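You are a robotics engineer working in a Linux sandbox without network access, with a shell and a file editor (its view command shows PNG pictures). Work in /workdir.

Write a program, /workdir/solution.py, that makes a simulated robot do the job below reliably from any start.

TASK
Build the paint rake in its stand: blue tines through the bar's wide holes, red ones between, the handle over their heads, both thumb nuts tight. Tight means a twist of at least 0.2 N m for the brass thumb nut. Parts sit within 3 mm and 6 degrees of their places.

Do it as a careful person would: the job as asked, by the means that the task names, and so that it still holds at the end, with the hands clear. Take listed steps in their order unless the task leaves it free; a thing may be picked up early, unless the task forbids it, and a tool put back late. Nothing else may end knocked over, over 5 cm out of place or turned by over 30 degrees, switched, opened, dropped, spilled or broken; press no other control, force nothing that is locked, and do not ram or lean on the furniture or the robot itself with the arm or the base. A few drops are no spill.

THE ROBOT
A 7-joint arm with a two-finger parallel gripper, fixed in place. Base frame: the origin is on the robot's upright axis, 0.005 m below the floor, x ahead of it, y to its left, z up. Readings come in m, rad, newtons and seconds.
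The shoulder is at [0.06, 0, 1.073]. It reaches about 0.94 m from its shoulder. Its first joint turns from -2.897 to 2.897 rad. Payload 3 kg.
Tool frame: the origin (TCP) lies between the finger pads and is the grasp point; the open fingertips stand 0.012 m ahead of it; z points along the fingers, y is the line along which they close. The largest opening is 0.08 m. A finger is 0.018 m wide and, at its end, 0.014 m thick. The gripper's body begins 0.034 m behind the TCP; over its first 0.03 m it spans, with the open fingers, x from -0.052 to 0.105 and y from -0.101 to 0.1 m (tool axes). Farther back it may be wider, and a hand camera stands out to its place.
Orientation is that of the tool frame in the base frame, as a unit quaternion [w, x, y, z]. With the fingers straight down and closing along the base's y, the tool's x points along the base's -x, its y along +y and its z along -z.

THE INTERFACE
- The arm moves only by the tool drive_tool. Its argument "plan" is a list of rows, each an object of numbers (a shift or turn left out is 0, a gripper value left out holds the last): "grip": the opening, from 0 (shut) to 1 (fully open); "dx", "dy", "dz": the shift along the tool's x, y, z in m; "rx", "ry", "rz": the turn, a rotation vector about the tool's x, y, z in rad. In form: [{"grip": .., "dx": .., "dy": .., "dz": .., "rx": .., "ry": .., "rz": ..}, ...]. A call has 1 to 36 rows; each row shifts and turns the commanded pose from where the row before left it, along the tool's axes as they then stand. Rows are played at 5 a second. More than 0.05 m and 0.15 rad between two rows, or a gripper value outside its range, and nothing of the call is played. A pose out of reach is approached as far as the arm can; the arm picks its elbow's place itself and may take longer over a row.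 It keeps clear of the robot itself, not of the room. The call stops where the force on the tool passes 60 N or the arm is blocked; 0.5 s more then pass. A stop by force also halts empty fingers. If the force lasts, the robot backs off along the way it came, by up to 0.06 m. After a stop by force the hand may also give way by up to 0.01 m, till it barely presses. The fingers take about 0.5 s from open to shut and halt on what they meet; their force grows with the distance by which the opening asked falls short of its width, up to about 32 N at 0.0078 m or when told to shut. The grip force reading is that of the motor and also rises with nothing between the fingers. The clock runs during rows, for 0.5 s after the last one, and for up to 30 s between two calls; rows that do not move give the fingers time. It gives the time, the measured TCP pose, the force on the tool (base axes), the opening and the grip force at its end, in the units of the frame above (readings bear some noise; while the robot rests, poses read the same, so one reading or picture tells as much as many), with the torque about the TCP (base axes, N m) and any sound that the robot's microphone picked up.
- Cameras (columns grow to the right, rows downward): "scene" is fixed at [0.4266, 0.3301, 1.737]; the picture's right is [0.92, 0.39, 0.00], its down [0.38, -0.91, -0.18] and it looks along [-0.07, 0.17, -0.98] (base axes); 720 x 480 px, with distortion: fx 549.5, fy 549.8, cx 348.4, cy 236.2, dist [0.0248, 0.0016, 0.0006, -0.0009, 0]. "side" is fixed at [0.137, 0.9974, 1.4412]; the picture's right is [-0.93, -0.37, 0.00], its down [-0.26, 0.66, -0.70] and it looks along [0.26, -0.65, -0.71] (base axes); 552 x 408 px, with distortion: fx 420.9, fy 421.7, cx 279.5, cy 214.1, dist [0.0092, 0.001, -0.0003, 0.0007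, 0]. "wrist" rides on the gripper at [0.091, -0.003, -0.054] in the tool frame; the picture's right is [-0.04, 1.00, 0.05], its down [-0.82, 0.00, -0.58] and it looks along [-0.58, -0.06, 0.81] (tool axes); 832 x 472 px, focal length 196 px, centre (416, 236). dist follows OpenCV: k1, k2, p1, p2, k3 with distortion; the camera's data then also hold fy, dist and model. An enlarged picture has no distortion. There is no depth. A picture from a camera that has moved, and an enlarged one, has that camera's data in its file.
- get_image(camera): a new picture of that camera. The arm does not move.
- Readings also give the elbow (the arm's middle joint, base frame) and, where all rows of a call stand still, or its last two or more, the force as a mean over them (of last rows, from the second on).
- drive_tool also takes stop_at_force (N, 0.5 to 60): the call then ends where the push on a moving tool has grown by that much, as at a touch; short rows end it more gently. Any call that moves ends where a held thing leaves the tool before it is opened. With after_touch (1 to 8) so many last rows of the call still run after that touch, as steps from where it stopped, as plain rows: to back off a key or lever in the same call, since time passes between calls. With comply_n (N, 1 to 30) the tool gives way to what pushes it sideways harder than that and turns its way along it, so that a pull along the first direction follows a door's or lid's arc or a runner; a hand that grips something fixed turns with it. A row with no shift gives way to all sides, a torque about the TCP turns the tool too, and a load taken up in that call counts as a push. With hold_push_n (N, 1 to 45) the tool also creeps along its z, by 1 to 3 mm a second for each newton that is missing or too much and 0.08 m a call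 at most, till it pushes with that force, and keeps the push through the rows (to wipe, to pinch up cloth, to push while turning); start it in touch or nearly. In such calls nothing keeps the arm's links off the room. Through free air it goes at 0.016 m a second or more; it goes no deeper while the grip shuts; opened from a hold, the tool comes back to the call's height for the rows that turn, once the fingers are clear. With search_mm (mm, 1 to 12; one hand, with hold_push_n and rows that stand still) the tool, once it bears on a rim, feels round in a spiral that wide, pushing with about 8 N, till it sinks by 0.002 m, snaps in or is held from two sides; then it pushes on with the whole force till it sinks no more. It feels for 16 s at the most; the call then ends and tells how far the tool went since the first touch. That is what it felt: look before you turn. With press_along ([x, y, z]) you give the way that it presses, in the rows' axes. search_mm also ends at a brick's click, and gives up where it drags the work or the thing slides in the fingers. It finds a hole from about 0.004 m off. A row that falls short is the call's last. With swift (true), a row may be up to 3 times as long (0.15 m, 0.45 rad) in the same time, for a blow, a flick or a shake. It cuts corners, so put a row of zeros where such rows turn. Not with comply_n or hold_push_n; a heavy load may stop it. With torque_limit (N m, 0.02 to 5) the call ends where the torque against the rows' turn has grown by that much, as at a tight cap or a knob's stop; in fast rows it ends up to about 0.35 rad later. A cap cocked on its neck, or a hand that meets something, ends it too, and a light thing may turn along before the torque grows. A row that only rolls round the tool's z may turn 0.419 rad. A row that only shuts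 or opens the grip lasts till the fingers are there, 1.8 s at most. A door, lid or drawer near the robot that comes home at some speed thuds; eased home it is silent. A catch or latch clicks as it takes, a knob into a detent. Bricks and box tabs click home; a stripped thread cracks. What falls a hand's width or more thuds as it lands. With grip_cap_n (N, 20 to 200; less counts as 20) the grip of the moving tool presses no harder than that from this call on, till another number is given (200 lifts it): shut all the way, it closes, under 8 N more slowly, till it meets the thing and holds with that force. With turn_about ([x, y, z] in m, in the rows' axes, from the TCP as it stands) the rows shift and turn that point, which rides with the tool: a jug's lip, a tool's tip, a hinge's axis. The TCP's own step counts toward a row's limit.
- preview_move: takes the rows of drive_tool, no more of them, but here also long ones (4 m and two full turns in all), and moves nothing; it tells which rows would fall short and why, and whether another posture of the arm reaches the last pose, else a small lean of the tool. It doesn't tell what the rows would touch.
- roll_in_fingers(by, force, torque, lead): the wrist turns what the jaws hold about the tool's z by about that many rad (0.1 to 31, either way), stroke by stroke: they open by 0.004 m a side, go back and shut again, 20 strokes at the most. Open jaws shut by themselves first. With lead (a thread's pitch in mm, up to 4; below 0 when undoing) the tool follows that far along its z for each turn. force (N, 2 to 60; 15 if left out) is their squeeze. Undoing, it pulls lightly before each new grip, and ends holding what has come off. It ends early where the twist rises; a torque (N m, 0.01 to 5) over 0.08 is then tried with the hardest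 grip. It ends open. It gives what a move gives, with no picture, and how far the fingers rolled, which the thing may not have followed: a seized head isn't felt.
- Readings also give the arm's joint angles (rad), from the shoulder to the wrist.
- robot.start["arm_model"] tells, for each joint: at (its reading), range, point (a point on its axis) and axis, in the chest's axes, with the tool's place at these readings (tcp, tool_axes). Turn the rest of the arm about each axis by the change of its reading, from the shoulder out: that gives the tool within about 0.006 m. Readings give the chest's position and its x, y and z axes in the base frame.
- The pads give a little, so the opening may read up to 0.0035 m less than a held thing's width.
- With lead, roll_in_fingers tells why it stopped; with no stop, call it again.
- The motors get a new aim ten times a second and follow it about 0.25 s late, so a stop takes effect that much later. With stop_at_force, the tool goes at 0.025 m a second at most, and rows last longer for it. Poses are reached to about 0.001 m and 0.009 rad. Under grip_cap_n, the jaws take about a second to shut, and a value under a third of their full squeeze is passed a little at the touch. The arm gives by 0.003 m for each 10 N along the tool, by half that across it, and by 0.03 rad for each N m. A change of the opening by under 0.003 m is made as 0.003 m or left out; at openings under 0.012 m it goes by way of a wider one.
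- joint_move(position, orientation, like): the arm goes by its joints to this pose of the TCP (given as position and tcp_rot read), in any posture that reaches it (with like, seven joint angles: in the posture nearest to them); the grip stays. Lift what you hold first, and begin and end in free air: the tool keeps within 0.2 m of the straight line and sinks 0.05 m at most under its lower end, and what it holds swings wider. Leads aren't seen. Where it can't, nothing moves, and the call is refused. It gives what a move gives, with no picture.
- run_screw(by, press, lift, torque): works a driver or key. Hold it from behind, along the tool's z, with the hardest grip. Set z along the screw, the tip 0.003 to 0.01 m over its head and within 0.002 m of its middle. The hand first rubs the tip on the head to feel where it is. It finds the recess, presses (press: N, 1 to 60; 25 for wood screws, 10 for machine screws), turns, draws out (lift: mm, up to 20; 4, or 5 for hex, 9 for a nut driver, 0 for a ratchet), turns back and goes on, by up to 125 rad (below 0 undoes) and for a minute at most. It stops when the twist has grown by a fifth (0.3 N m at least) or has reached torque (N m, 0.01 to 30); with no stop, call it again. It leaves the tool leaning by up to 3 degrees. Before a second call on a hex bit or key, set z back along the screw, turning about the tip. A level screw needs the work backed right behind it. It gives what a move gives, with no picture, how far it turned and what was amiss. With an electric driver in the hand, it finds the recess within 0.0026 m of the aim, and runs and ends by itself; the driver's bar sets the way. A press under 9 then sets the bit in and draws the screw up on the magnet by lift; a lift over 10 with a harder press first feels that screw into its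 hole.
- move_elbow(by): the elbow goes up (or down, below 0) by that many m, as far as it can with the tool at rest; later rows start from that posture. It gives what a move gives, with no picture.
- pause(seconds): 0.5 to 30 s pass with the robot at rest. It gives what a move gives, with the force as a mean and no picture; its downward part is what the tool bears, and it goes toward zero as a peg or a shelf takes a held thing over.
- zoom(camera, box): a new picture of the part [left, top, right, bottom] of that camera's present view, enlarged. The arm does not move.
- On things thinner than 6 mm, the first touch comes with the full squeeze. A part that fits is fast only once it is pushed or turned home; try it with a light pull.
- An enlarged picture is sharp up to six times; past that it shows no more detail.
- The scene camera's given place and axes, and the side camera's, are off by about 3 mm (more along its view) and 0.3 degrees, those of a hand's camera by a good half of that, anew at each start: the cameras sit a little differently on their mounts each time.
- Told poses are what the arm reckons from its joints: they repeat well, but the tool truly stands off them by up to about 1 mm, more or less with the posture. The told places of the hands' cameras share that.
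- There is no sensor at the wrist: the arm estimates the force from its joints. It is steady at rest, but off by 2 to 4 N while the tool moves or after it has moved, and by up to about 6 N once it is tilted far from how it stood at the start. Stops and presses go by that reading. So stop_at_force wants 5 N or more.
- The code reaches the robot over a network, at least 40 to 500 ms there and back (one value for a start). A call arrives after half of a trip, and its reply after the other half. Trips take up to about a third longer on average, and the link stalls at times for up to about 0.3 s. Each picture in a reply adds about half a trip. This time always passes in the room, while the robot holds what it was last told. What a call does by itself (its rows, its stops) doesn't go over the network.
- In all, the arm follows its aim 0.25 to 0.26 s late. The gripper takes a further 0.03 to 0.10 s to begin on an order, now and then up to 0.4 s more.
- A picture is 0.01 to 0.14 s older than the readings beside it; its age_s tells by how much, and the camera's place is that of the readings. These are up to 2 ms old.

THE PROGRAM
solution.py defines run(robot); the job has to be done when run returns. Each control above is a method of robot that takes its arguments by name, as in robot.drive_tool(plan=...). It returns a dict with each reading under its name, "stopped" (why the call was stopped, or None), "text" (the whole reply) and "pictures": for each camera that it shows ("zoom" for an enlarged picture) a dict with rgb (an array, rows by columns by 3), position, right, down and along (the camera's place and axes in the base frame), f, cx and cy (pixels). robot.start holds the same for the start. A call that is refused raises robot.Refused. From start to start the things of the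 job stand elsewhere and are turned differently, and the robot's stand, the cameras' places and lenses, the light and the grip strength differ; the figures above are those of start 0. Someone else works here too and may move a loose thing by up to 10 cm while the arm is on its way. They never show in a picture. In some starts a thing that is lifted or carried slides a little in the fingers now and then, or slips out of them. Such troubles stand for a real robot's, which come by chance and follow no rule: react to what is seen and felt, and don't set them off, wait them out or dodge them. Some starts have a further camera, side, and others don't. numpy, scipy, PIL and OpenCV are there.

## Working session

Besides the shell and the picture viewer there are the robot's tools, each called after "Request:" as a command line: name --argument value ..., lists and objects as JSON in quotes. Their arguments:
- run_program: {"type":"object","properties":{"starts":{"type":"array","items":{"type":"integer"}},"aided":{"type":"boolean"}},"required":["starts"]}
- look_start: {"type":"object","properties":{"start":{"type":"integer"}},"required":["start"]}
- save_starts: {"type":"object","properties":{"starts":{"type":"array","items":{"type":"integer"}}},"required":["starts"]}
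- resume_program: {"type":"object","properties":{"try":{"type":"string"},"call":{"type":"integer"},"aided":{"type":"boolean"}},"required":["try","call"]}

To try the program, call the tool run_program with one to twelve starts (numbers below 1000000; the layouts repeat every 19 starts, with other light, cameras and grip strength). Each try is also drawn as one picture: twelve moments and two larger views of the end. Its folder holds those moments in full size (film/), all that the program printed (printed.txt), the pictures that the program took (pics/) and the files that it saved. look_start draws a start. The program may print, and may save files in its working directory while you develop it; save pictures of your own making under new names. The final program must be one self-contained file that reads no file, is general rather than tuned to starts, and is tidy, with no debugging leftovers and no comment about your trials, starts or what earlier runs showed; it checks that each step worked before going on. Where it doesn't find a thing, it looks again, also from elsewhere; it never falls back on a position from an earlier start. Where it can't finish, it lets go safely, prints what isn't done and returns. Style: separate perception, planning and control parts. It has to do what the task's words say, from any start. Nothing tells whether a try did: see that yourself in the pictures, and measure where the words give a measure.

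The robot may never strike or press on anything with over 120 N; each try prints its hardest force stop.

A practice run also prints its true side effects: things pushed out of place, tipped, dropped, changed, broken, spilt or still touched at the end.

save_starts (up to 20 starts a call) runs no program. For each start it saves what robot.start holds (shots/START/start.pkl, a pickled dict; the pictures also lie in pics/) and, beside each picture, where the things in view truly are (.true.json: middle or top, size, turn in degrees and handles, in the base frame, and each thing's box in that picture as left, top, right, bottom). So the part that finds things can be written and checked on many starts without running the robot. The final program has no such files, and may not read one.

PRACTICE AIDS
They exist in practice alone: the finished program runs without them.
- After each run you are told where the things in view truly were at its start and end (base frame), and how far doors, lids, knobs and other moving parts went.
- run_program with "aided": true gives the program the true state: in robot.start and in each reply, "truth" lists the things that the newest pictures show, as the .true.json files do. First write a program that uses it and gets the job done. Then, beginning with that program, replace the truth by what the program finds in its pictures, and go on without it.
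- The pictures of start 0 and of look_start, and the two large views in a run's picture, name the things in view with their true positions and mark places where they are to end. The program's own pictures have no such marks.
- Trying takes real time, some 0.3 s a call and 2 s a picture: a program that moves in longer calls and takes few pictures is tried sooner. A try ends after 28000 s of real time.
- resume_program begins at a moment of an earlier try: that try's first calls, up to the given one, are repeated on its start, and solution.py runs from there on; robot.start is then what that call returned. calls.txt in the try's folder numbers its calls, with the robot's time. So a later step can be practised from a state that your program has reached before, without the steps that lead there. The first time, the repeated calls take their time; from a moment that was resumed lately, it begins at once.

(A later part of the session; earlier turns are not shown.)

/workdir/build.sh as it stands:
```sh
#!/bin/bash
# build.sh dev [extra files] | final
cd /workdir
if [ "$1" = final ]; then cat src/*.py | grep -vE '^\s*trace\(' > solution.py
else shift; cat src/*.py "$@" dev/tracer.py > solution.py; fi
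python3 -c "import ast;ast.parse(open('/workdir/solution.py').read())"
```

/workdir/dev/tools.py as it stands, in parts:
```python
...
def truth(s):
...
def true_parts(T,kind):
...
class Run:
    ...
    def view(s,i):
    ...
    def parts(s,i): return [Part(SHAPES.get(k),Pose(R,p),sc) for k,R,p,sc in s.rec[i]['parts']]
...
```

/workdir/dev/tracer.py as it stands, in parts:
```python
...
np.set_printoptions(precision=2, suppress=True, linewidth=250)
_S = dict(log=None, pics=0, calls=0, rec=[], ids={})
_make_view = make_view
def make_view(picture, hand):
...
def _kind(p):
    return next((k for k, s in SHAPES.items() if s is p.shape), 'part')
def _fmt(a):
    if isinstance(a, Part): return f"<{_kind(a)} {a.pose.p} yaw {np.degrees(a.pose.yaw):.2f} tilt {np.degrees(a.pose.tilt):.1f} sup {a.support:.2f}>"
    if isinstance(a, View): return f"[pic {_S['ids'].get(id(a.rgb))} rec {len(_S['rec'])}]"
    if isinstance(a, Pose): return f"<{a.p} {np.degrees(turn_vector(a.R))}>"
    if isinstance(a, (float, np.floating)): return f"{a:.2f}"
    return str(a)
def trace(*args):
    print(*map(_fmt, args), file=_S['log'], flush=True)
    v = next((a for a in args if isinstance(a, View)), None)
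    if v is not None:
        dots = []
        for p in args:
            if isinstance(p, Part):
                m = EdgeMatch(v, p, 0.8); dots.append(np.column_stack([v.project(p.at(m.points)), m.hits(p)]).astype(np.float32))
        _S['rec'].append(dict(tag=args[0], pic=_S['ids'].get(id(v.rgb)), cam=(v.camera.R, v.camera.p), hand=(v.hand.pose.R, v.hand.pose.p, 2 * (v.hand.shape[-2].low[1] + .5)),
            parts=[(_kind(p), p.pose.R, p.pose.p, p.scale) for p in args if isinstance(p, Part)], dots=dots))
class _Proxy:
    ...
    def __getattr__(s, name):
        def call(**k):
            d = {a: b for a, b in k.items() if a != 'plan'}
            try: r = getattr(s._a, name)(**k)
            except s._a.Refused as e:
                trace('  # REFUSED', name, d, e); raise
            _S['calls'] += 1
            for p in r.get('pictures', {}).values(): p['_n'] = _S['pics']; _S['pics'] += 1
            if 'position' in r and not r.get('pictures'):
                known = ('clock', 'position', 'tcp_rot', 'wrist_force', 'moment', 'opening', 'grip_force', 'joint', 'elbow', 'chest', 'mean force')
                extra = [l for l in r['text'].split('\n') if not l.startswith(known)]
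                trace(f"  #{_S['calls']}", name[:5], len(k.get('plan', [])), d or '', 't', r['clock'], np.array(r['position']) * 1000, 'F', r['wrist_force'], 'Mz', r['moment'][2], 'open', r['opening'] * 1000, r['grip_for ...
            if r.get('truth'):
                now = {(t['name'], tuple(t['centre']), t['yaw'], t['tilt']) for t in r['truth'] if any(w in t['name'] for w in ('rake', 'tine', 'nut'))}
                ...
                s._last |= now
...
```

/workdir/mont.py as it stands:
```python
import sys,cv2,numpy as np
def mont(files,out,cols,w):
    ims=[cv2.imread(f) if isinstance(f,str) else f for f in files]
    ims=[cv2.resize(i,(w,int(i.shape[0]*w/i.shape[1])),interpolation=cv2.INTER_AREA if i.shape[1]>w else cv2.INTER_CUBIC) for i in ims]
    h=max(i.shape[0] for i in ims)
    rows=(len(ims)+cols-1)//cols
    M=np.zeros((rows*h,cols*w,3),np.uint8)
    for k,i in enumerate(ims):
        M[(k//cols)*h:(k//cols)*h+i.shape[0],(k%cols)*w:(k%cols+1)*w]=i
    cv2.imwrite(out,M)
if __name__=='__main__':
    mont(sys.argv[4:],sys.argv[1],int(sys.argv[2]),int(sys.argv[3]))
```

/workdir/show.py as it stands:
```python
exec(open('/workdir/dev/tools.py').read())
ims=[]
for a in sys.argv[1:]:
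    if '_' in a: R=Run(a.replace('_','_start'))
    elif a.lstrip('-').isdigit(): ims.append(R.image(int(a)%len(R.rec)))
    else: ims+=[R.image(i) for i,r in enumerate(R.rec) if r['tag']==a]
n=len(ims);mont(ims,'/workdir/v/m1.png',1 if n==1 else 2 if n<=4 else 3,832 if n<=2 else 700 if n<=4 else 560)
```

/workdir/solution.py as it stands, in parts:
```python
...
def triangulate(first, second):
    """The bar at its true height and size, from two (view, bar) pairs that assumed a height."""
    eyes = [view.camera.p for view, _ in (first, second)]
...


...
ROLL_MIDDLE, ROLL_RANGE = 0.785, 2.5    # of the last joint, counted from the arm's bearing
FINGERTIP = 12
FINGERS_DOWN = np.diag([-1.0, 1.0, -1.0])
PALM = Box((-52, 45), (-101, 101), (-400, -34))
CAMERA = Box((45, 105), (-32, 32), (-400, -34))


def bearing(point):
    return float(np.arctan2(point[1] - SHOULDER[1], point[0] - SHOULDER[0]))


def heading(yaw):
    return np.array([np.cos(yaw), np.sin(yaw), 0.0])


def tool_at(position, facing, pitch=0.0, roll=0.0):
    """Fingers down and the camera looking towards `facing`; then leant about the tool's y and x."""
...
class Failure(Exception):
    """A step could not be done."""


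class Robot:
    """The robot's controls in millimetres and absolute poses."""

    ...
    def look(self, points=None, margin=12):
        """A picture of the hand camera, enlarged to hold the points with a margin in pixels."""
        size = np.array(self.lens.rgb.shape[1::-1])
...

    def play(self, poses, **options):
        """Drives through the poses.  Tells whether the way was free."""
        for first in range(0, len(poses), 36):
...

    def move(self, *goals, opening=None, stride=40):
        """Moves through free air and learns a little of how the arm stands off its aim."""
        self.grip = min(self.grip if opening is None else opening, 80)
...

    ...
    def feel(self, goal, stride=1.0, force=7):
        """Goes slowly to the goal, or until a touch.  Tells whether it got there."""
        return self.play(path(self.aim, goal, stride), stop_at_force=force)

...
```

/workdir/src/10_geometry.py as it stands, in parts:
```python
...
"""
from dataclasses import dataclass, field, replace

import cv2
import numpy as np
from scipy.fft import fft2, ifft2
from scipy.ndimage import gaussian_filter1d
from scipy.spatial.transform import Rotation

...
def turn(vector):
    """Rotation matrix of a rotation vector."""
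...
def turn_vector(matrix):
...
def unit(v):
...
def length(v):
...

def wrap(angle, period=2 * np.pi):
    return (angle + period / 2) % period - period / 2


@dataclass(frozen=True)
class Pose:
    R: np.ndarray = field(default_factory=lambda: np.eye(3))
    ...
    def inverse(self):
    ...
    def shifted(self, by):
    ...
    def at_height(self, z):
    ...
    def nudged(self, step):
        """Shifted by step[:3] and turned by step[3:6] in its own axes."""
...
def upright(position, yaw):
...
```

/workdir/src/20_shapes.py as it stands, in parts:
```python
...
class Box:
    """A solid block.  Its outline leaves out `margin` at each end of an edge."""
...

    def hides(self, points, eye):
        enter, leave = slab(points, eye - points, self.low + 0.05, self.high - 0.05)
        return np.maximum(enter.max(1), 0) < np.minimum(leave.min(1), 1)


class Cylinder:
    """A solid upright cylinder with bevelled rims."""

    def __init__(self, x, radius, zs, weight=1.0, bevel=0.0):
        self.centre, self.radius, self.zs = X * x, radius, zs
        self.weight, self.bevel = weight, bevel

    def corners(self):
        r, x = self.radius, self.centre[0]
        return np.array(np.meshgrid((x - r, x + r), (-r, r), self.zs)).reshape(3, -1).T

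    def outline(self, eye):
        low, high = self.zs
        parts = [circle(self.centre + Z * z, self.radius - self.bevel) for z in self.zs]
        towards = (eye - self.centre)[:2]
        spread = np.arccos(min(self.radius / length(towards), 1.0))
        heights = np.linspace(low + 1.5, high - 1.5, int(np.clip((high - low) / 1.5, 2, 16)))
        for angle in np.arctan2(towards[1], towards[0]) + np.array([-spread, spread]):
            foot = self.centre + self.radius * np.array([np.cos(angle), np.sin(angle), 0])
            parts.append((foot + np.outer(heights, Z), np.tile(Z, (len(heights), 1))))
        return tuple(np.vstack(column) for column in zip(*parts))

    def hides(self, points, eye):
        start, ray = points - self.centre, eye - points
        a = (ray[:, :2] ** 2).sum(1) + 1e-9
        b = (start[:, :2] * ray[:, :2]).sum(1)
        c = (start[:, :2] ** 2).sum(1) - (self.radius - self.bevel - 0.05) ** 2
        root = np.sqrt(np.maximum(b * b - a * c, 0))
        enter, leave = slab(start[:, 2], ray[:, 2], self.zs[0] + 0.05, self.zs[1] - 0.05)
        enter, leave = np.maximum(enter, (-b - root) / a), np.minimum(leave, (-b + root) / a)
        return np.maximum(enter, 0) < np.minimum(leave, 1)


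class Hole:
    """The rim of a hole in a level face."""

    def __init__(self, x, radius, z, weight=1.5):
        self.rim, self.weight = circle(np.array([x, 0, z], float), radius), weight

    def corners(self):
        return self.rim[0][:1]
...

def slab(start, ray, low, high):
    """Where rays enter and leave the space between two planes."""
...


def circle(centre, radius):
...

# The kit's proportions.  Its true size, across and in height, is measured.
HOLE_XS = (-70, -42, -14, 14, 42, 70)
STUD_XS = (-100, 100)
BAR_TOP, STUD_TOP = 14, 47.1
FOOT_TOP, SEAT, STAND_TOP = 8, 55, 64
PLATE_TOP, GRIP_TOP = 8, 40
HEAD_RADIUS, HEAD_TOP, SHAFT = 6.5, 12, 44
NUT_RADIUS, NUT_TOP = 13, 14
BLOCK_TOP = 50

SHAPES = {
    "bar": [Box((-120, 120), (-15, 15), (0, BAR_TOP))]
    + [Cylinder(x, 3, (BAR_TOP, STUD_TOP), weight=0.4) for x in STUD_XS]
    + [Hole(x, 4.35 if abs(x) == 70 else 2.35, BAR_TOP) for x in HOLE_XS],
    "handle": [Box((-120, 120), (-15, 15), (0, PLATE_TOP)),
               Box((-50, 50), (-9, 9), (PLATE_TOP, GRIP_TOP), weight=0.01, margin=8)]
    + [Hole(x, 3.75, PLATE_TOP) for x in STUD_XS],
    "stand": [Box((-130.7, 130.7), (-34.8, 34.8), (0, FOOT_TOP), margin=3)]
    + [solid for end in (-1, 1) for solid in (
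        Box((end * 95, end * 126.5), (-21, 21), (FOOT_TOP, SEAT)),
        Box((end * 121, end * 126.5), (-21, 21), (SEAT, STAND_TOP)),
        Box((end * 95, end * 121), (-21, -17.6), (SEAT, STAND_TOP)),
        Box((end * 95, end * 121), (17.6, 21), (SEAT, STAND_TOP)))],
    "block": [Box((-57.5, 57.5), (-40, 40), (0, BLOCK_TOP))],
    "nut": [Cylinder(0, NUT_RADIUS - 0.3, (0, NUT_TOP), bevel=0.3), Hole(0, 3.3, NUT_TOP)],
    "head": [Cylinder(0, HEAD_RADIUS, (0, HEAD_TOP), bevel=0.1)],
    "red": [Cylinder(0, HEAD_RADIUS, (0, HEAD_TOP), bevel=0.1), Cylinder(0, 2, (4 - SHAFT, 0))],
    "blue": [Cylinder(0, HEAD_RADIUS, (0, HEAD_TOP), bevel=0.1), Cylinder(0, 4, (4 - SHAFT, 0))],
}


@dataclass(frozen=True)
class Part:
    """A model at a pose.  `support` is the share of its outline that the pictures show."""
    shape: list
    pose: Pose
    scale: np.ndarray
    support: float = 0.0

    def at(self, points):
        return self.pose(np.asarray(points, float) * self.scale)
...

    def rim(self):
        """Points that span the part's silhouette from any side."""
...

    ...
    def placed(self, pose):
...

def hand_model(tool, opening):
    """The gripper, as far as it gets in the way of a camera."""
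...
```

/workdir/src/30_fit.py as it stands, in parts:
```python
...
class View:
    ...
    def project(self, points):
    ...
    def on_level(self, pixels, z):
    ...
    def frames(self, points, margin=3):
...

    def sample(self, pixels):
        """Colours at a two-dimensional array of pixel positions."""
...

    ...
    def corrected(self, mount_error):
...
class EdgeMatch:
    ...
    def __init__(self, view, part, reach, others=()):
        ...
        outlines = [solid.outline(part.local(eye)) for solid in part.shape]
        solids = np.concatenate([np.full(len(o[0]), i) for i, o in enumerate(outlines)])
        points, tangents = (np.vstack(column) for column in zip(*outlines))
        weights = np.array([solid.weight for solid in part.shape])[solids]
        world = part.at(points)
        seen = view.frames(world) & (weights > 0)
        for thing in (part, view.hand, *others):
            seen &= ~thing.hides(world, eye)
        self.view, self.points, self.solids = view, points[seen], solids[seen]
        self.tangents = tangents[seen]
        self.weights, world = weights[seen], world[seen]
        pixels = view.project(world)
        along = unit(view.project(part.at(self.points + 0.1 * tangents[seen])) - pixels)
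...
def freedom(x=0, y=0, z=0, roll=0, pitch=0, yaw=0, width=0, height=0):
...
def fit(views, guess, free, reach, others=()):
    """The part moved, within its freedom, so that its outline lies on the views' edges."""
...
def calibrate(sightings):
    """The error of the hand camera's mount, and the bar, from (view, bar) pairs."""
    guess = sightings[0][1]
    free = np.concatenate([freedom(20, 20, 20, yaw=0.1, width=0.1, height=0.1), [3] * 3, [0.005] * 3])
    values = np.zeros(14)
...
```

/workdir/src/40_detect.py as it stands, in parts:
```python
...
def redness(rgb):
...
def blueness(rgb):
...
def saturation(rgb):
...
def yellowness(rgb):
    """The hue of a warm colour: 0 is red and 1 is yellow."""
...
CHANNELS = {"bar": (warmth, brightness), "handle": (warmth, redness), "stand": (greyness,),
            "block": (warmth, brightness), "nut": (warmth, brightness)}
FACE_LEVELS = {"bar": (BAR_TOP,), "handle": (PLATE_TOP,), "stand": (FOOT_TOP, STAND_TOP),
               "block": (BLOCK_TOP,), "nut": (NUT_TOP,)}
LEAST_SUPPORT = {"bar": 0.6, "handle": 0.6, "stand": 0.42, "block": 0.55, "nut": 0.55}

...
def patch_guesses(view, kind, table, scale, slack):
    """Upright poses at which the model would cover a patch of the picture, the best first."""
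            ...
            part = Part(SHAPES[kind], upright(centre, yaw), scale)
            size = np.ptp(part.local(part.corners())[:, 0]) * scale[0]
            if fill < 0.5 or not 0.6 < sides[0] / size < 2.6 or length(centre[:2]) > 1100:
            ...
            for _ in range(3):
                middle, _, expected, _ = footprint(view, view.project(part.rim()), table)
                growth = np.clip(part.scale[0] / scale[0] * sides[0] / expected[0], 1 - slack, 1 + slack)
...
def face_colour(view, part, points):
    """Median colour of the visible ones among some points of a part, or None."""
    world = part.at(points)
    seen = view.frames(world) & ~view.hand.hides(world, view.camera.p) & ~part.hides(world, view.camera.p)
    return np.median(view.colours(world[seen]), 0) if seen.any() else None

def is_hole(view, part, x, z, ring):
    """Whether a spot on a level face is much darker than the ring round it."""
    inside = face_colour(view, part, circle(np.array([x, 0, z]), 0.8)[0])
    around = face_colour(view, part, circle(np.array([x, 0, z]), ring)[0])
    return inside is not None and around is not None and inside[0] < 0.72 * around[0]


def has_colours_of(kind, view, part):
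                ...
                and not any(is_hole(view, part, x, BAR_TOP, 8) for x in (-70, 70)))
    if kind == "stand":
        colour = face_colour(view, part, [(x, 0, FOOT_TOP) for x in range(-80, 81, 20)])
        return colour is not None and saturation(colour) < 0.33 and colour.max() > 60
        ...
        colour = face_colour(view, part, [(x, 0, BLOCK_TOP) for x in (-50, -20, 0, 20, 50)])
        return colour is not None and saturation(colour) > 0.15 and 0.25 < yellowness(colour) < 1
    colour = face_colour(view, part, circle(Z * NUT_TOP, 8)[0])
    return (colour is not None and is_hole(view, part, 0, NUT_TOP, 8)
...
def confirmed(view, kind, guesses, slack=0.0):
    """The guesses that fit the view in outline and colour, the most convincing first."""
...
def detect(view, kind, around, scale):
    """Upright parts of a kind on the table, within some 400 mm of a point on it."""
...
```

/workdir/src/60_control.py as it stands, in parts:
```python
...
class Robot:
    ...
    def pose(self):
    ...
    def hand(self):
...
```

View /workdir/v/m1.png

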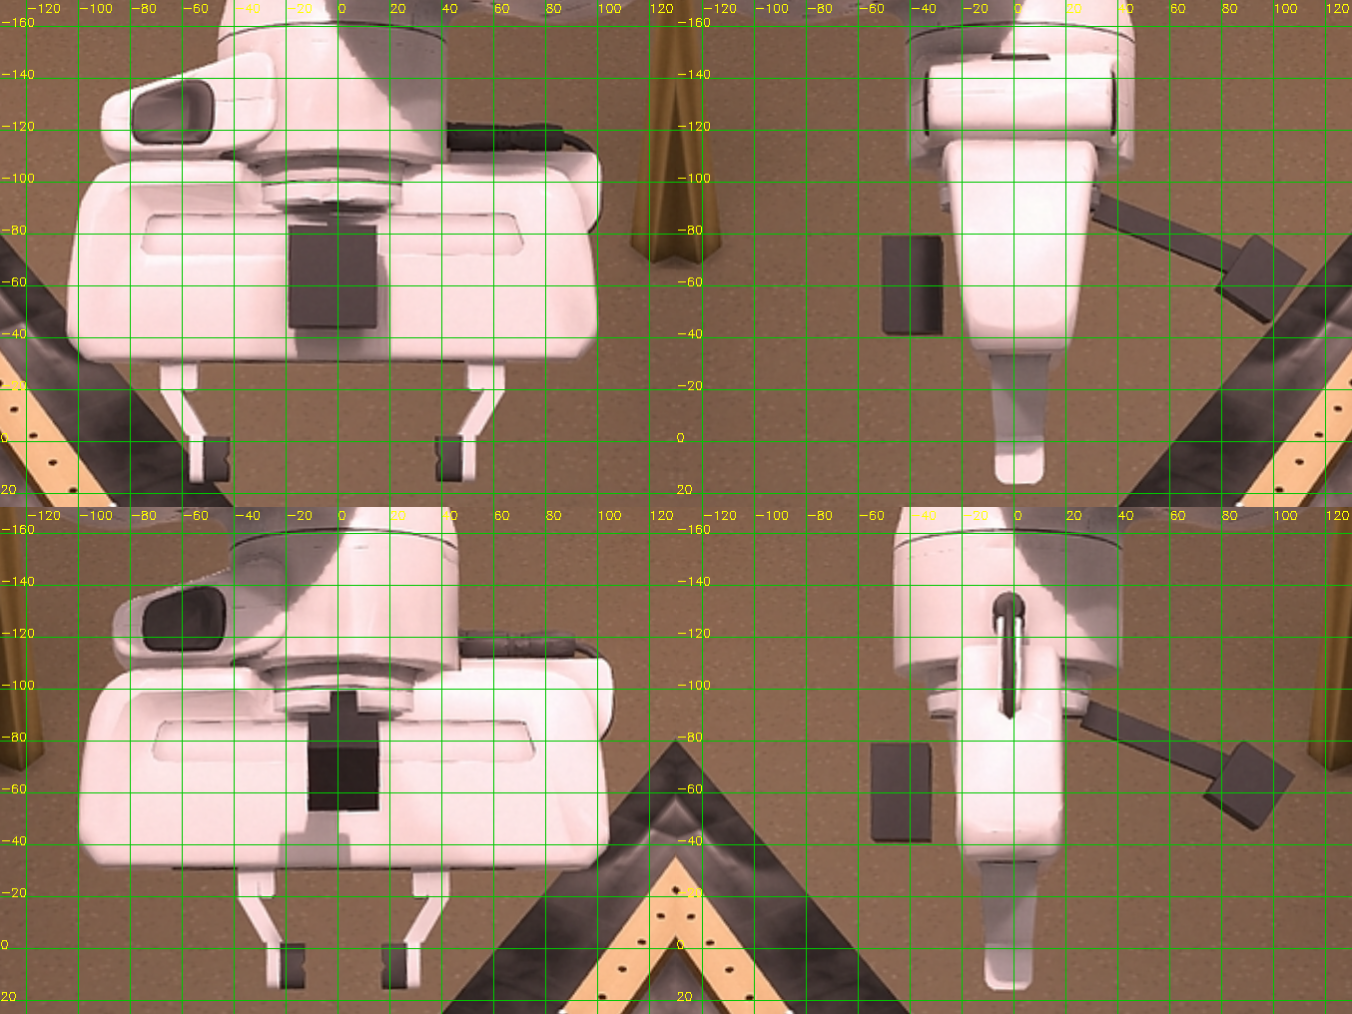

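```bash
cd /workdir && grep -E "drive 1  .* open [0-9.]+ 3[0-9]\." runs/008_start3/log.txt | sed -E 's/.*open/open/' | cut -c1-18 | tr '\n' ';'; echo; cat > dev/clut.py <<'EOF'
exec(open('/workdir/dev/tools.py').read())
for s in range(19):
    T=truth(s)+truth(s+19)+truth(s+38)
    T=list({(t['name'],tuple(np.round(t['centre'],2))):t for t in T}.values())
    sd=true_parts(T,'stand')[0]
    if sd.pose.R[:2,1]@sd.pose.p[:2]<0: sd=sd.placed(sd.pose@Pose(turn(Z*np.pi)))
    tz=sd.pose.p[2];inv=sd.pose.inverse()
    print(s,'sc',sd.scale[1:],'nuts',[inv(p.pose.p)[:2].round().tolist() for p in true_parts(T,'nut')],*[f"{k} {inv(p.pose.p)[:2].round()} {np.degrees(wrap(p.pose.yaw-sd.pose.yaw,np.pi)):.0f}" for k in('bar','handle','block') for p in true_parts(T,k)[:1]])
    for t in T:
        if any(w in t['name'] for w in('rake','tine','nut')):continue
        h=t['foot_top_z'][1]*1000-tz
        if h<35:continue
        c=np.array(t['centre'])*1000;r=max(t['size'][:2])*500
        d={k:min([length((p.pose.p-c)[:2])-r for p in true_parts(T,k)]+[999]) for k in('nut','head','handle','bar')}
        d['stud']=min(length((sd.at([x,0,0])-c)[:2])-r for x in(-100,100));d['hole']=min(length((sd.at([x,0,0])-c)[:2])-r for x in HOLE_XS)
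        if min(d.values())<135: print('    ',t['name'],'h',round(h),'r',round(r),inv(c)[:2].round(),{k:round(v) for k,v in d.items() if v<135})
EOF
python3 dev/clut.py
```

```text
open 32.80 33.00 q;open 12.80 32.90 q;open 12.80 32.90 q;open 12.90 32.90 q;open 13.10 33.00 q;open 13.10 33.00 q;open 12.90 33.00 q;open 19.70 32.80 q;open 27.50 32.80 q;open 27.50 33.50 q;
0 sc [0.9  0.92] nuts [[243.0, -8.0], [163.0, 34.0]] bar [ 253. -154.] -7 handle [ -50. -155.] -6 block [-222.   -0.] -19
1 sc [1.   0.96] nuts [[210.0, 71.0], [263.0, -34.0]] bar [ -53. -106.] 5 handle [254. -88.] 1 block [-243.  -54.] 11
     white-tipped stir stick h 126 r 72 [121. 241.] {'nut': 120}
2 sc [0.92 0.9 ] nuts [[237.0, 106.0], [271.0, -22.0]] bar [  6. -89.] 1 handle [280. -90.] 5 block [-248.    5.] 23
     white-tipped stir stick h 128 r 72 [110. 144.] {'nut': 60, 'stud': 73, 'hole': 79}
3 sc [1.1  1.06] nuts [[254.0, -76.0], [315.0, -120.0]] bar [ -44. -155.] -13 handle [ 325. -200.] -4 block [-258.   14.] -16
4 sc [0.96 0.98] nuts [[181.0, 15.0], [296.0, -23.0]] bar [   6. -158.] 1 handle [ 316. -142.] -5 block [-208.  -84.] -10
5 sc [0.98 1.08] nuts [[213.0, 54.0], [182.0, -1.0]] bar [-135. -102.] 4 handle [144. -76.] 3 block [-243.   44.] 7
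     rubber dabber h 95 r 20 [-107.  182.] {'head': 130}
6 sc [1.03 1.11] nuts [[211.0, 25.0], [191.0, -79.0]] bar [ -25. -123.] -13 handle [ 286. -151.] -11 block [-232.  -49.] -23
7 sc [1.05 1.05] nuts [[204.0, 78.0], [270.0, -27.0]] bar [  49. -122.] -9 handle [ 339. -108.] -4 block [-227.    0.] -21
8 sc [1.1  1.19] nuts [[167.0, 76.0], [269.0, -15.0]] bar [-55. -97.] 3 handle [ 316. -128.] 0 block [-267.   13.] -4
     white-tipped stir stick h 133 r 76 [ 62. 221.] {'nut': 103}
     white paint cup h 96 r 42 [ 81. 223.] {'nut': 128}
9 sc [1.1 1. ] nuts [[220.0, 67.0], [283.0, 90.0]] bar [ -69. -154.] 21 handle [342.  -0.] 30 block [-273.  -58.] -3
     rubber dabber h 78 r 20 [-164.  136.] {'stud': 126}
10 sc [1.1  1.08] nuts [[173.0, 38.0], [242.0, 70.0]] bar [  43. -125.] 8 handle [329. -60.] 7 block [-276.  -87.] 38
     rubber dabber h 91 r 22 [-131.  153.] {'stud': 132}
     white-tipped stir stick h 134 r 76 [176. 187.] {'nut': 58, 'stud': 122}
11 sc [0.99 0.94] nuts [[32.0, -110.0], [190.0, -98.0]] bar [ -84. -136.] -20 handle [ 215. -170.] -2 block [-268.  -38.] -16
     white-tipped stir stick h 118 r 67 [191. 102.] {'nut': 133, 'stud': 70, 'hole': 92}
     rubber dabber h 82 r 17 [-123.  125.] {'stud': 110, 'hole': 119}
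     tall clear cup h 116 r 39 [124. 171.] {'stud': 133}
12 sc [0.91 1.04] nuts [[211.0, 77.0], [304.0, 85.0]] bar [  73. -114.] 12 handle [335. -48.] -13
13 sc [0.9  0.85] nuts [[167.0, 99.0], [163.0, 29.0]] bar [  17. -112.] 18 handle [243. -27.] 14 block [-205.  -89.] 0
14 sc [1.04 1.19] nuts [[174.0, 87.0], [255.0, 102.0]] bar [  14. -135.] 13 handle [337.  -8.] 30 block [-249.  -47.] 29
15 sc [1.02 0.94] nuts [[206.0, -25.0], [249.0, -66.0]] bar [-139.  -78.] -19 handle [ 186. -203.] -15 block [-237.  102.] -31
16 sc [1.03 1.  ] nuts [[181.0, 79.0], [80.0, 94.0]] bar [ -34. -104.] 3 handle [240. -48.] 11 block [-298.    4.] 16
17 sc [1.04 1.03] nuts [[208.0, -12.0], [185.0, -63.0]] bar [-138. -119.] -7 handle [ 264. -163.] 6 block [-262.    3.] -18
     rubber dabber h 76 r 23 [-86. 120.] {'stud': 99, 'hole': 98}
     white-tipped stir stick h 133 r 76 [ 92. 123.] {'nut': 102, 'stud': 47, 'hole': 48}
18 sc [0.88 1.04] nuts [[211.0, -40.0], [182.0, 44.0]] bar [  16. -102.] -10 handle [ 271. -130.] -13 block [-181.   66.] -10
```

```bash
cd /workdir && python3 show.py 008_3 48 49 50 55
```

```text
(no output)
```

View /workdir/v/m1.png

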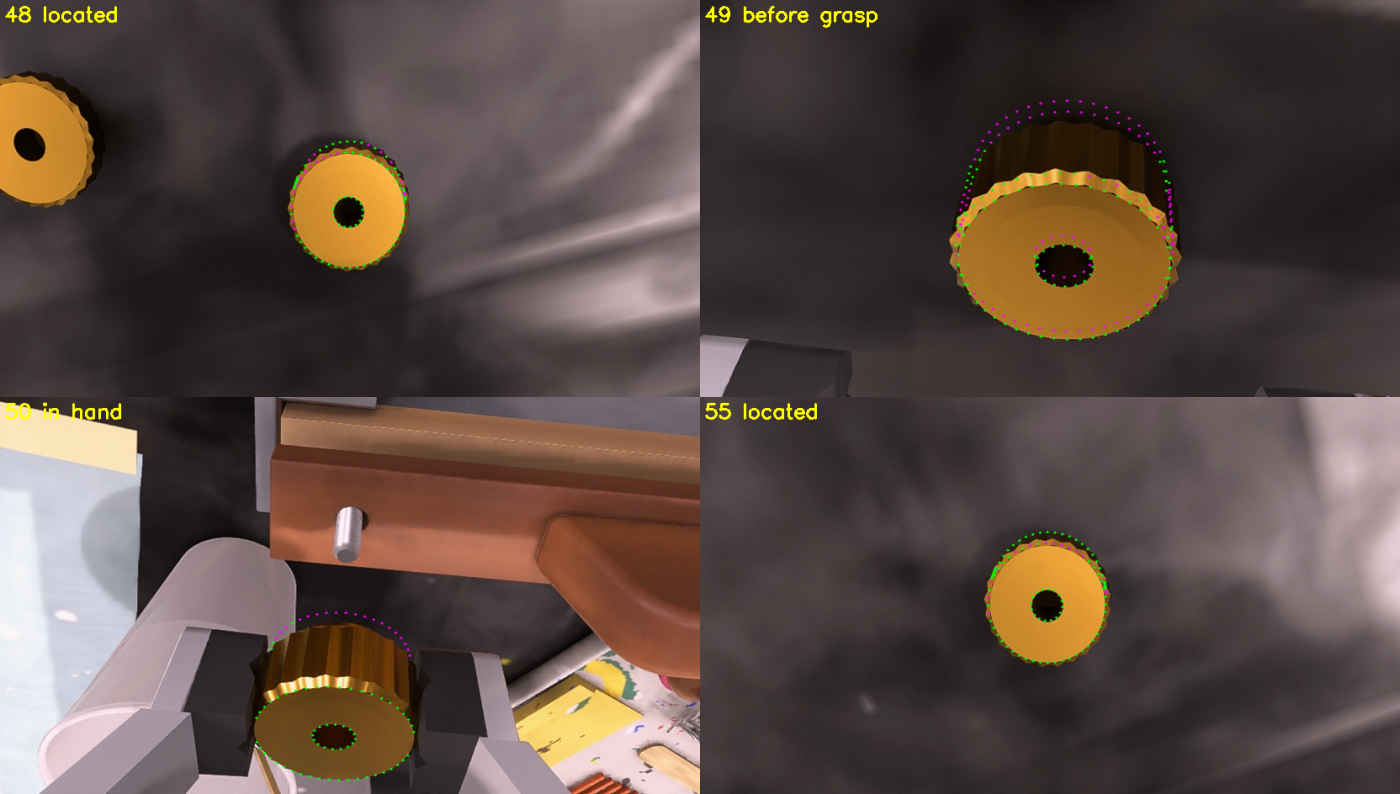

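```bash
cd /workdir && cat > dev/nut.py <<'EOF'
exec(open('/workdir/dev/tools.py').read())
R=Run('008_start3')
for a,b,c in ((48,49,50),(55,56,57)):
    vs=[R.view(a),R.view(b)];p=R.parts(a)[0]
    h=replace(p,shape=[Hole(0,3.3,NUT_TOP)]);h=fit(vs,h,freedom(5,5,5,width=.1),2.5)
    print('hole',h.pose.p,h.scale[0]/p.scale[0]*3.3,h.support)
    d=replace(h,shape=[Hole(0,12,NUT_TOP)],scale=p.scale);d=fit(vs,d,freedom(5,5,5,width=.1),1)
    print('disc',d.pose.p,d.scale[0]/p.scale[0]*12,d.support)
    v=R.view(c);q=R.parts(c)[0]
    for r in (12.0,12.1,12.2):
        e=fit([v],replace(q,shape=[Hole(0,r,NUT_TOP),Hole(0,3.3,NUT_TOP)]),freedom(5,5,5,.1,.1),1.5)
        g=v.hand.pose.inverse()@e.pose;print(r,g(Z*14*p.scale[2]),g.R[:,2],e.support)
EOF
python3 dev/nut.py; python3 show.py 008_3 16 17 19 21 45 46 
```

```text
hole [641.72 330.63 791.78] 3.2984111314934825 1.0
disc [641.74 330.67 791.72] 12.040843885837205 0.994847954561313
12.0 [ 0.64 -0.02 -2.38] [-0. -0. -1.] 0.9971140418201685
12.1 [-0.02 -0.01 -2.  ] [-0. -0. -1.] 0.9971456080675125
12.2 [-0.71  0.   -1.6 ] [-0. -0. -1.] 0.9970749751214059
hole [671.72 261.68 791.99] 3.2951298367153323 1.0
disc [671.74 261.72 791.93] 12.015256645813562 0.9895833333333334
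12.0 [-0.03 -0.02 -2.18] [-0.01  0.   -1.  ] 0.9815616309642792
12.1 [-0.71 -0.01 -1.78] [-0.01  0.   -1.  ] 0.9815842099487782
12.2 [-1.36  0.   -1.41] [-0.01  0.   -1.  ] 0.9817908752349115
```

View /workdir/v/m1.png

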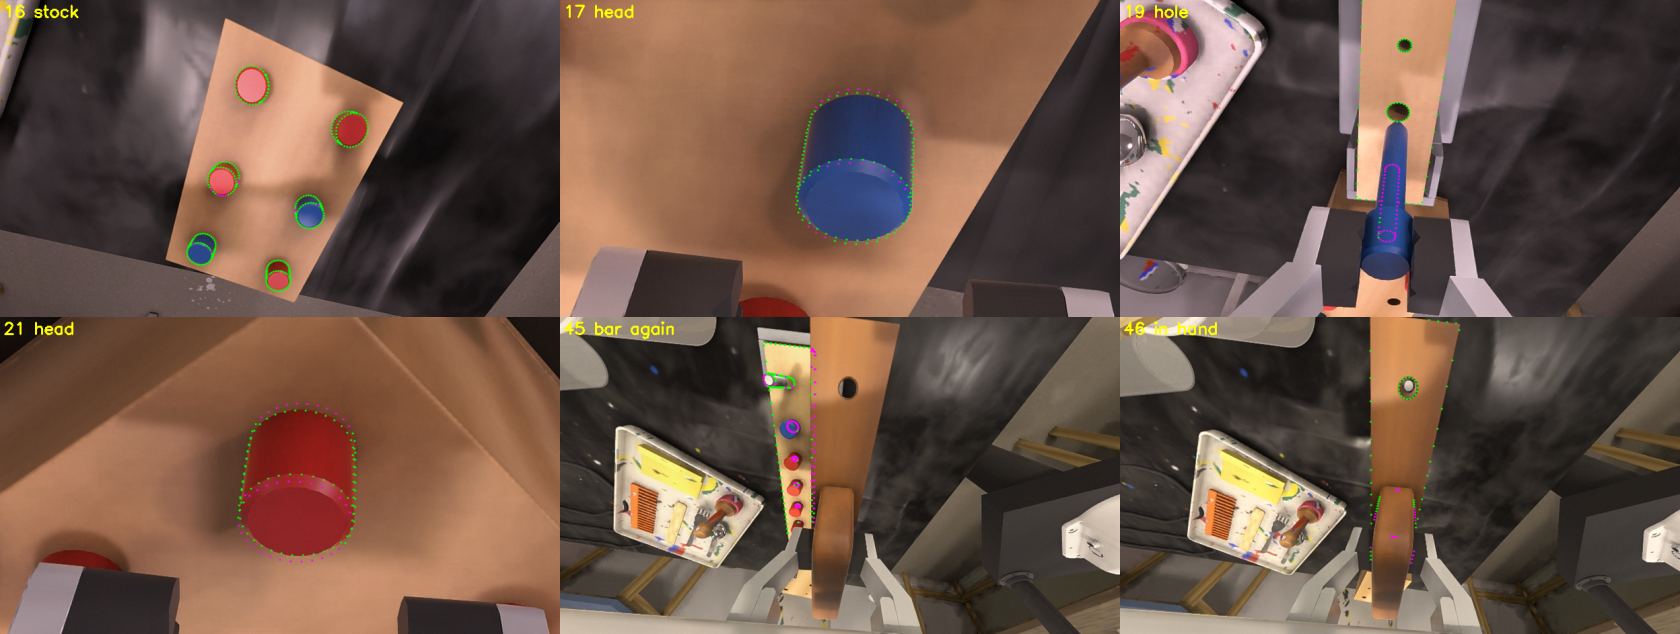

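```bash
cd /workdir && cat > dev/tip.py <<'EOF'
exec(open('/workdir/dev/tools.py').read())
R=Run('008_start3');ims=[]
def strip(v,origin,axis,sc,z0,z1,k=12):
    side=unit(np.cross(axis,v.camera.p-origin))
    a=np.arange(-9,9,1/k);z=np.arange(z1,z0,-1/k)
    A,Zz=np.meshgrid(a,z);P=origin+A[...,None]*side*sc[0]+Zz[...,None]*axis*sc[2]
    im=np.clip(v.sample(v.project(P))*1.3,0,255).astype(np.uint8)[...,::-1].copy()
    for t in range(-8,9,2): cv2.line(im,(int((t+9)*k),0),(int((t+9)*k),14),(0,255,0),1);cv2.line(im,(int((t+9)*k),im.shape[0]-30),(int((t+9)*k),im.shape[0]),(0,255,0),1)
    for t in range(z0,z1,4):
        y=int((z1-t)*k);cv2.line(im,(0,y),(40,y),(0,255,0),1);cv2.putText(im,str(t),(0,y-2),0,.4,(0,255,255))
    return im
for i,r in enumerate(R.rec):
    if r['tag']=='in hand' and r['parts'][0][0] in('red','blue'):
        v=R.view(i);sc=r['parts'][0][3]
        ims.append(strip(v,v.hand.pose([0,0,13.5]),-v.hand.pose.R[:,2],sc,-52,18))
v=R.view(51);b=R.parts(51)[0];ims.append(strip(v,b.at([-100,0,0]),Z,b.scale,-12,58))
mont(ims,'/workdir/v/m1.png',7,216)
EOF
python3 dev/tip.py
```

```text
(no output)
```

View /workdir/v/m1.png

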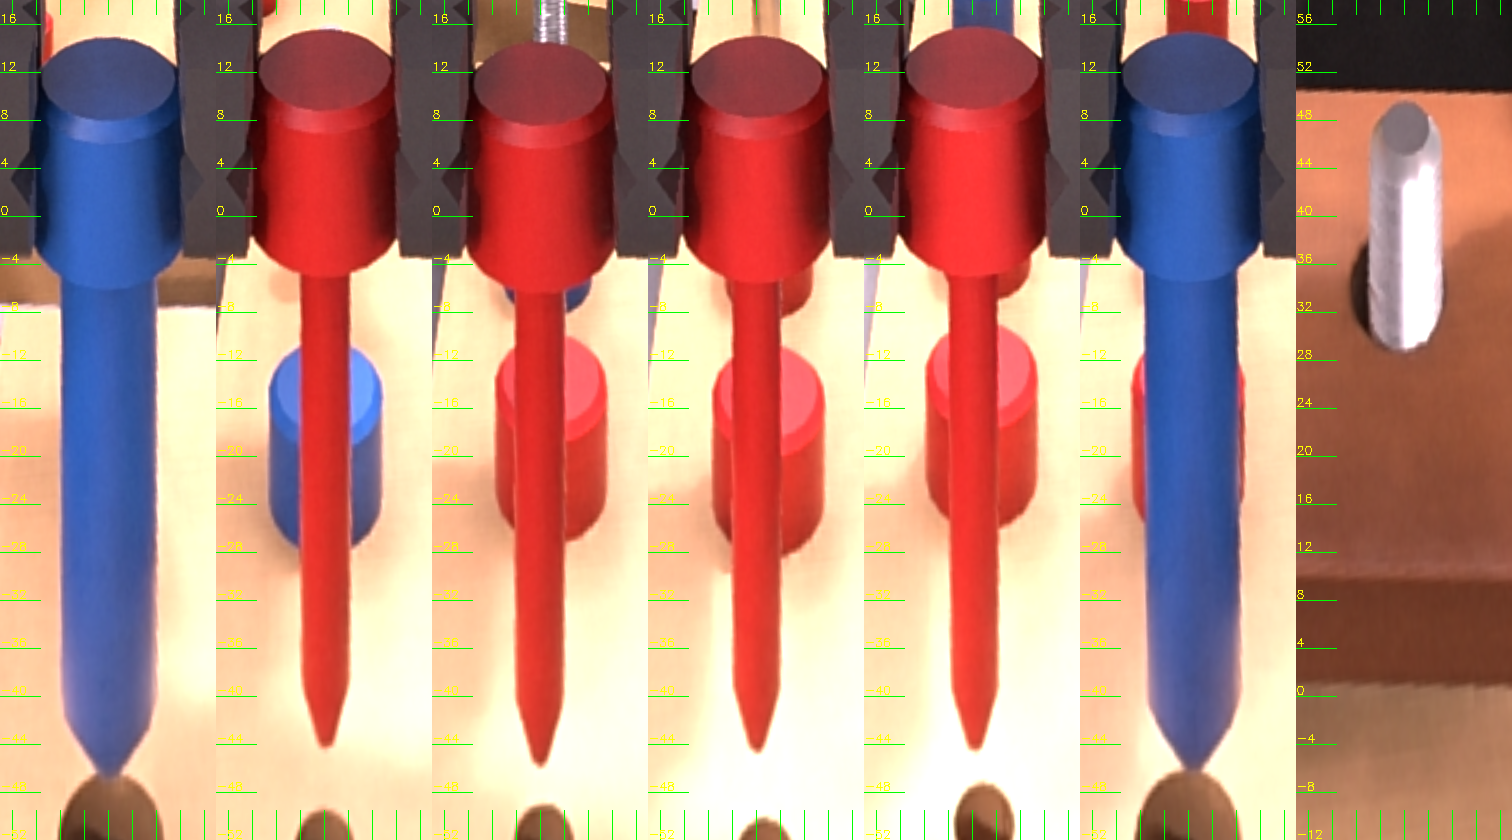

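```bash
cd /workdir && cp -r src dev/src_v1 && python3 - <<'EOF'
import re
s=open('src/20_shapes.py').read()
a=s.index('class Cylinder:');b=s.index('def slab(')
s=s[:a]+'''class Cylinder:
    """A solid upright cylinder or cone.  `rims` tells which of its ends show an edge."""

    def __init__(self, x, radii, zs, weight=1.0, rims=(0, 1)):
        self.centre, self.radii, self.zs = X * x, np.ones(2) * radii, zs
        self.weight, self.rims = weight, rims

    def ring(self, end):
        return circle(self.centre + Z * self.zs[end], self.radii[end])

    def corners(self):
        return np.vstack([self.ring(end)[0] for end in (0, 1)])

    def outline(self, eye):
        low, high = self.zs
        flare = (self.radii[1] - self.radii[0]) / (high - low)
        sight = eye - self.centre
        cosine = (self.radii[0] + flare * (sight[2] - low)) / max(length(sight[:2]), 1e-6)
        spread = np.arccos(np.clip(cosine, -1, 1))
        count = int(np.clip((high - low) / 1.5, 3, 16)) if abs(cosine) < 1 else 0
        rises = (high - low) * np.linspace(0.15, 0.85, count)
        lines = [self.ring(end) for end in self.rims]
        for angle in np.arctan2(sight[1], sight[0]) + np.array([-spread, spread]):
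            spoke = heading(angle)
            foot, slope = self.centre + Z * low + self.radii[0] * spoke, Z + flare * spoke
            lines.append((foot + np.outer(rises, slope), np.tile(slope, (count, 1))))
        return tuple(np.vstack(column) for column in zip(*lines))

    def hides(self, points, eye):
        start, ray = points - self.centre, eye - points
        a = (ray[:, :2] ** 2).sum(1) + 1e-9
        b = (start[:, :2] * ray[:, :2]).sum(1)
        c = (start[:, :2] ** 2).sum(1) - (self.radii.min() - 0.05) ** 2
        root = np.sqrt(np.maximum(b * b - a * c, 0))
        enter, leave = slab(start[:, 2], ray[:, 2], self.zs[0] + 0.05, self.zs[1] - 0.05)
        enter, leave = np.maximum(enter, (-b - root) / a), np.minimum(leave, (-b + root) / a)
        return np.maximum(enter, 0) < np.minimum(leave, 1)


class Ring:
    """A round edge in a level face, such as the rim of a hole."""

    def __init__(self, x, radius, z, weight=1.5):
        self.edge, self.weight = circle(np.array([x, 0, z], float), radius), weight

    def corners(self):
        return self.edge[0]

    def outline(self, eye):
        return self.edge

    def hides(self, points, eye):
        return np.zeros(len(points), bool)


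'''+s[b:]
a=s.index("# The kit's proportions.");b=s.index('@dataclass(frozen=True)\nclass Part')
s=s[:a]+'''# The kit's proportions.  Its true size, across and in height, is measured.
HOLE_XS = (-70, -42, -14, 14, 42, 70)
STUD_XS = (-100, 100)
BAR_WIDTH, BAR_TOP, STUD_TOP = 30, 14, 48
FOOT_TOP, SEAT, STAND_TOP = 8, 55, 64
GRIP_WIDTH, PLATE_TOP, GRIP_TOP = 18, 8, 40
HEAD_RADIUS, HEAD_TOP, SHAFT = 6.5, 12, 44
NUT_RADIUS, NUT_TOP = 12.7, 14
NUT_SEAT = BAR_TOP + HEAD_TOP + PLATE_TOP
BLOCK_TOP = 50
BLOCK_SEATS = [(x, y, BLOCK_TOP) for x in (-40, 0, 40) for y in (-22, 22)]
SHAFT_RADII = {"red": 2, "blue": 4}


def tine_colour(x):
    """Blue tines go through the bar's wide holes."""
    return "blue" if abs(x) == max(HOLE_XS) else "red"


def stud_shape(x, foot, weight):
    return [Cylinder(x, 3, (foot, STUD_TOP - 3), weight, rims=()),
            Cylinder(x, (3, 1.9), (STUD_TOP - 3, STUD_TOP), weight / 2, rims=(1,))]


def tine_shape(radius):
    return HEAD + [Cylinder(0, radius, (6 - SHAFT, 0), rims=()),
                   Cylinder(0, (0.3 * radius, radius), (-SHAFT, 6 - SHAFT), 2, rims=(0,))]


HEAD = [Cylinder(0, HEAD_RADIUS, (0, HEAD_TOP - 1.2)), Ring(0, 5.6, HEAD_TOP, 0.6)]
STAND = [Box((-130.7, 130.7), (-34.8, 34.8), (0, FOOT_TOP), margin=3)] + [
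    solid for end in (-1, 1) for solid in (
        Box((end * 95, end * 126.5), (-21, 21), (FOOT_TOP, SEAT)),
        Box((end * 121, end * 126.5), (-21, 21), (SEAT, STAND_TOP)),
        Box((end * 95, end * 121), (-21, -17.6), (SEAT, STAND_TOP)),
        Box((end * 95, end * 121), (17.6, 21), (SEAT, STAND_TOP)))]

SHAPES = {
    "bar": [Box((-120, 120), (-15, 15), (0, BAR_TOP))]
    + [solid for x in STUD_XS for solid in stud_shape(x, BAR_TOP, 0.5)]
    + [Ring(x, SHAFT_RADII[tine_colour(x)] + 0.35, BAR_TOP) for x in HOLE_XS],
    "handle": [Box((-120, 120), (-15, 15), (0, PLATE_TOP)),
               Box((-50, 50), (-9, 9), (PLATE_TOP, GRIP_TOP), weight=0.01, margin=8)]
    + [Ring(x, 3.75, PLATE_TOP) for x in STUD_XS],
    "stand": STAND,
    "loaded stand": STAND + [Box((-120, 120), (-15, 15), (SEAT, SEAT + BAR_TOP))],
    "block": [Box((-57.5, 57.5), (-40, 40), (0, BLOCK_TOP))],
    "nut": [Cylinder(0, NUT_RADIUS, (1.2, NUT_TOP - 1.2), 0.15, rims=(0,)),
            Ring(0, 12, NUT_TOP, 1), Ring(0, 3.3, NUT_TOP)],
    "stud": stud_shape(0, NUT_SEAT, 1),
    "head": HEAD,
    **{colour: tine_shape(radius) for colour, radius in SHAFT_RADII.items()},
}


'''+s[b:]
a=s.index('    def rim(self):');b=s.index('    def hides(self, points, eye):\n        points, eye = self.local')
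s=s[:a]+'''    def hull(self):
        """Points all along the part's edges."""
        return np.vstack([self.corners()] + [self.at(solid.outline(1000 * X)[0]) for solid in self.shape])

    def bearing(self, kind, point):
        """A part of another kind as it would sit at a point of this one."""
        return Part(SHAPES[kind], Pose(self.pose.R, self.at(point)), self.scale)

'''+s[b:]
a=s.index('def hand_model')
s=s[:a]+'''FINGERTIP = 12


def hand_model(tool, opening):
    """The palm, the box on its back and the fingers."""
    half = opening / 2
    shape = [Box((-20, 20), (-101, 101), (-60, -34)), Box((-27, 27), (-101, 101), (-150, -60)),
             Box((-52, -20), (-16, 16), (-150, -43))]
    for side in (-1, 1):
        for inner, outer, zs in ((0, 14, (-5, FINGERTIP)), (9, 20, (-14, -5)), (12, 26, (-34, -14))):
            shape.append(Box((-10, 10), (side * (half + inner), side * (half + outer)), zs))
    return Part(shape, tool, np.ones(3))


'''
s=s.replace("def bearing(self, kind, point):","def carrying(self, kind, point):")
open('src/20_shapes.py','w').write(s)

s=open('src/10_geometry.py').read()
s=s.replace('''def wrap(angle''','''def heading(yaw):
    return np.array([np.cos(yaw), np.sin(yaw), 0.0])


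def wrap(angle''')
s=s.replace("from dataclasses import dataclass, field, replace\n","from dataclasses import dataclass, field, replace\nfrom functools import partial\nfrom itertools import chain, product\n")
open('src/10_geometry.py','w').write(s)

s=open('src/30_fit.py').read()
s=s.replace("""    guess = sightings[0][1]
""","""    first = sightings[0][1]
    guess = first.placed(upright(first.pose.p, first.pose.yaw))
""")
s=s.replace('''    def sample(self, pixels):''','''    def shows(self, points):
        return self.frames(points) & ~self.hand.hides(points, self.camera.p)

    def sample(self, pixels):''')
s=s.replace('''        seen = view.frames(world) & (weights > 0)
        for thing in (part, view.hand, *others):''','''        seen = view.shows(world)
        for thing in (part, *others):''')
s=s.replace('''        self.view, self.points, self.solids = view, points[seen], solids[seen]
        self.tangents = tangents[seen]
        self.weights, world = weights[seen], world[seen]
''','''        self.view, self.points, self.weights, world = view, points[seen], weights[seen], world[seen]
''')
s=s.replace('''        solids = np.concatenate([np.full(len(o[0]), i) for i, o in enumerate(outlines)])
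''','').replace("np.array([solid.weight for solid in part.shape])[solids]","np.repeat([solid.weight for solid in part.shape], [len(line[0]) for line in outlines])")
open('src/30_fit.py','w').write(s)

s=open('src/40_detect.py').read()
s=s.replace("part.rim()","part.corners()")
s=s.replace('''            "block": (warmth, brightness), "nut": (warmth, brightness)}''','''            "loaded stand": (), "block": (warmth, brightness), "nut": (warmth, brightness)}''')
s=s.replace('''               "block": (BLOCK_TOP,), "nut": (NUT_TOP,)}''','''               "loaded stand": (FOOT_TOP, SEAT + BAR_TOP), "block": (BLOCK_TOP,), "nut": (NUT_TOP,)}''')
s=s.replace('"stand": 0.42, "block"','"stand": 0.42, "loaded stand": 0.4, "block"')
s=s.replace("seen = view.frames(world) & ~view.hand.hides(world, view.camera.p) & ~part.hides","seen = view.shows(world) & ~part.hides")
s=s.replace('''    if kind == "stand":
        colour = face_colour(view, part, [(x, 0, FOOT_TOP) for x in range(-80, 81, 20)])''','''    if kind in ("stand", "loaded stand"):
        colour = face_colour(view, part, [(x, y, FOOT_TOP) for x in range(-80, 81, 20) for y in (-28, 28)])''')
s=s.replace('''        return colour is not None and saturation(colour) > 0.15 and 0.25 < yellowness(colour) < 1
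''','''        seats = sum(bool(head_colour(view, part.carrying("head", seat))) or is_hole(view, part, seat)
                    for seat in BLOCK_SEATS)
        return colour is not None and saturation(colour) > 0.1 and yellowness(colour) > 0.25 and seats >= 4
''')
s=s.replace('''def is_hole(view, part, x, z, ring):
    """Whether a spot on a level face is much darker than the ring round it."""
    inside = face_colour(view, part, circle(np.array([x, 0, z]), 0.8)[0])
    around = face_colour(view, part, circle(np.array([x, 0, z]), ring)[0])
    return inside is not None and around is not None and inside[0] < 0.72 * around[0]
''','''def is_hole(view, part, spot):
    """Whether a spot on a level face is much darker than the ring round it."""
    inside, around = (face_colour(view, part, circle(np.array(spot), radius)[0]) for radius in (0.8, 8))
    return inside is not None and around is not None and inside[0] < 0.8 * around[0]


def head_colour(view, head):
    """'red' or 'blue' if a tine's head fills this place, else None."""
    points = head.at(list(product((-3, 0, 3), (-3, 0, 3), (3, 6, 9))))
    points = points[view.shows(points)]
    if not len(points):
        return None
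    colours = view.colours(points)
    if np.mean(blueness(colours) > 25) > 0.6:
        return "blue"
    if np.mean((redness(colours) > 70) & (yellowness(colours) < 0.2)) > 0.6:
        return "red"
    return None
''')
s=re.sub(r"is_hole\(view, part, (\w+), (\w+), 8\)",r"is_hole(view, part, (\1, 0, \2))",s)
open('src/40_detect.py','w').write(s)
EOF
cat > src/45_measure.py <<'EOF'
# =============================================================================
# Perception: measuring
# =============================================================================

LYING = freedom(5, 5, 1, yaw=0.05)
RESTING = freedom(3, 3, 3, 0.05, 0.05, 0.05)
HELD = {"bar": freedom(5, 0.5, 5, 0.01, 0.1, 0.01), "handle": freedom(5, 0.5, 5, 0.01, 0.1, 0.01),
        "nut": freedom(0.3, 0.3, 3, 0.01, 0.1), "red": freedom(0.3, 0.3, 3, 0.03, 0.05),
        "blue": freedom(0.3, 0.3, 3, 0.03, 0.05)}


def sight_bar(view, level, scale, slack, *guesses):
    """Bars in a view whose height and size are known only roughly."""
    return confirmed(view, "bar", patch_guesses(view, "bar", level, scale, slack) + list(guesses), 0.1)


def triangulate(first, second):
    """The bar at its true height and size, from two (view, bar) pairs that assumed a height."""
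    eyes = [view.camera.p for view, _ in (first, second)]
    rays = [bar.at(Z * BAR_TOP) - view.camera.p for view, bar in (first, second)]
    sizes = [240 * bar.scale[0] for _, bar in (first, second)]
    system = np.vstack([np.column_stack([rays[0], -rays[1]]), [sizes[0], -sizes[1]]])
    gap = np.append(eyes[1] - eyes[0], 0)
    factors = np.linalg.lstsq(system, gap, rcond=None)[0]
    if length(gap) < 80 or length(system @ factors - gap) > 20:
        return None
    bar = second[1]
    return Part(bar.shape, Pose(bar.pose.R, eyes[1] + factors[1] * (bar.pose.p - eyes[1])),
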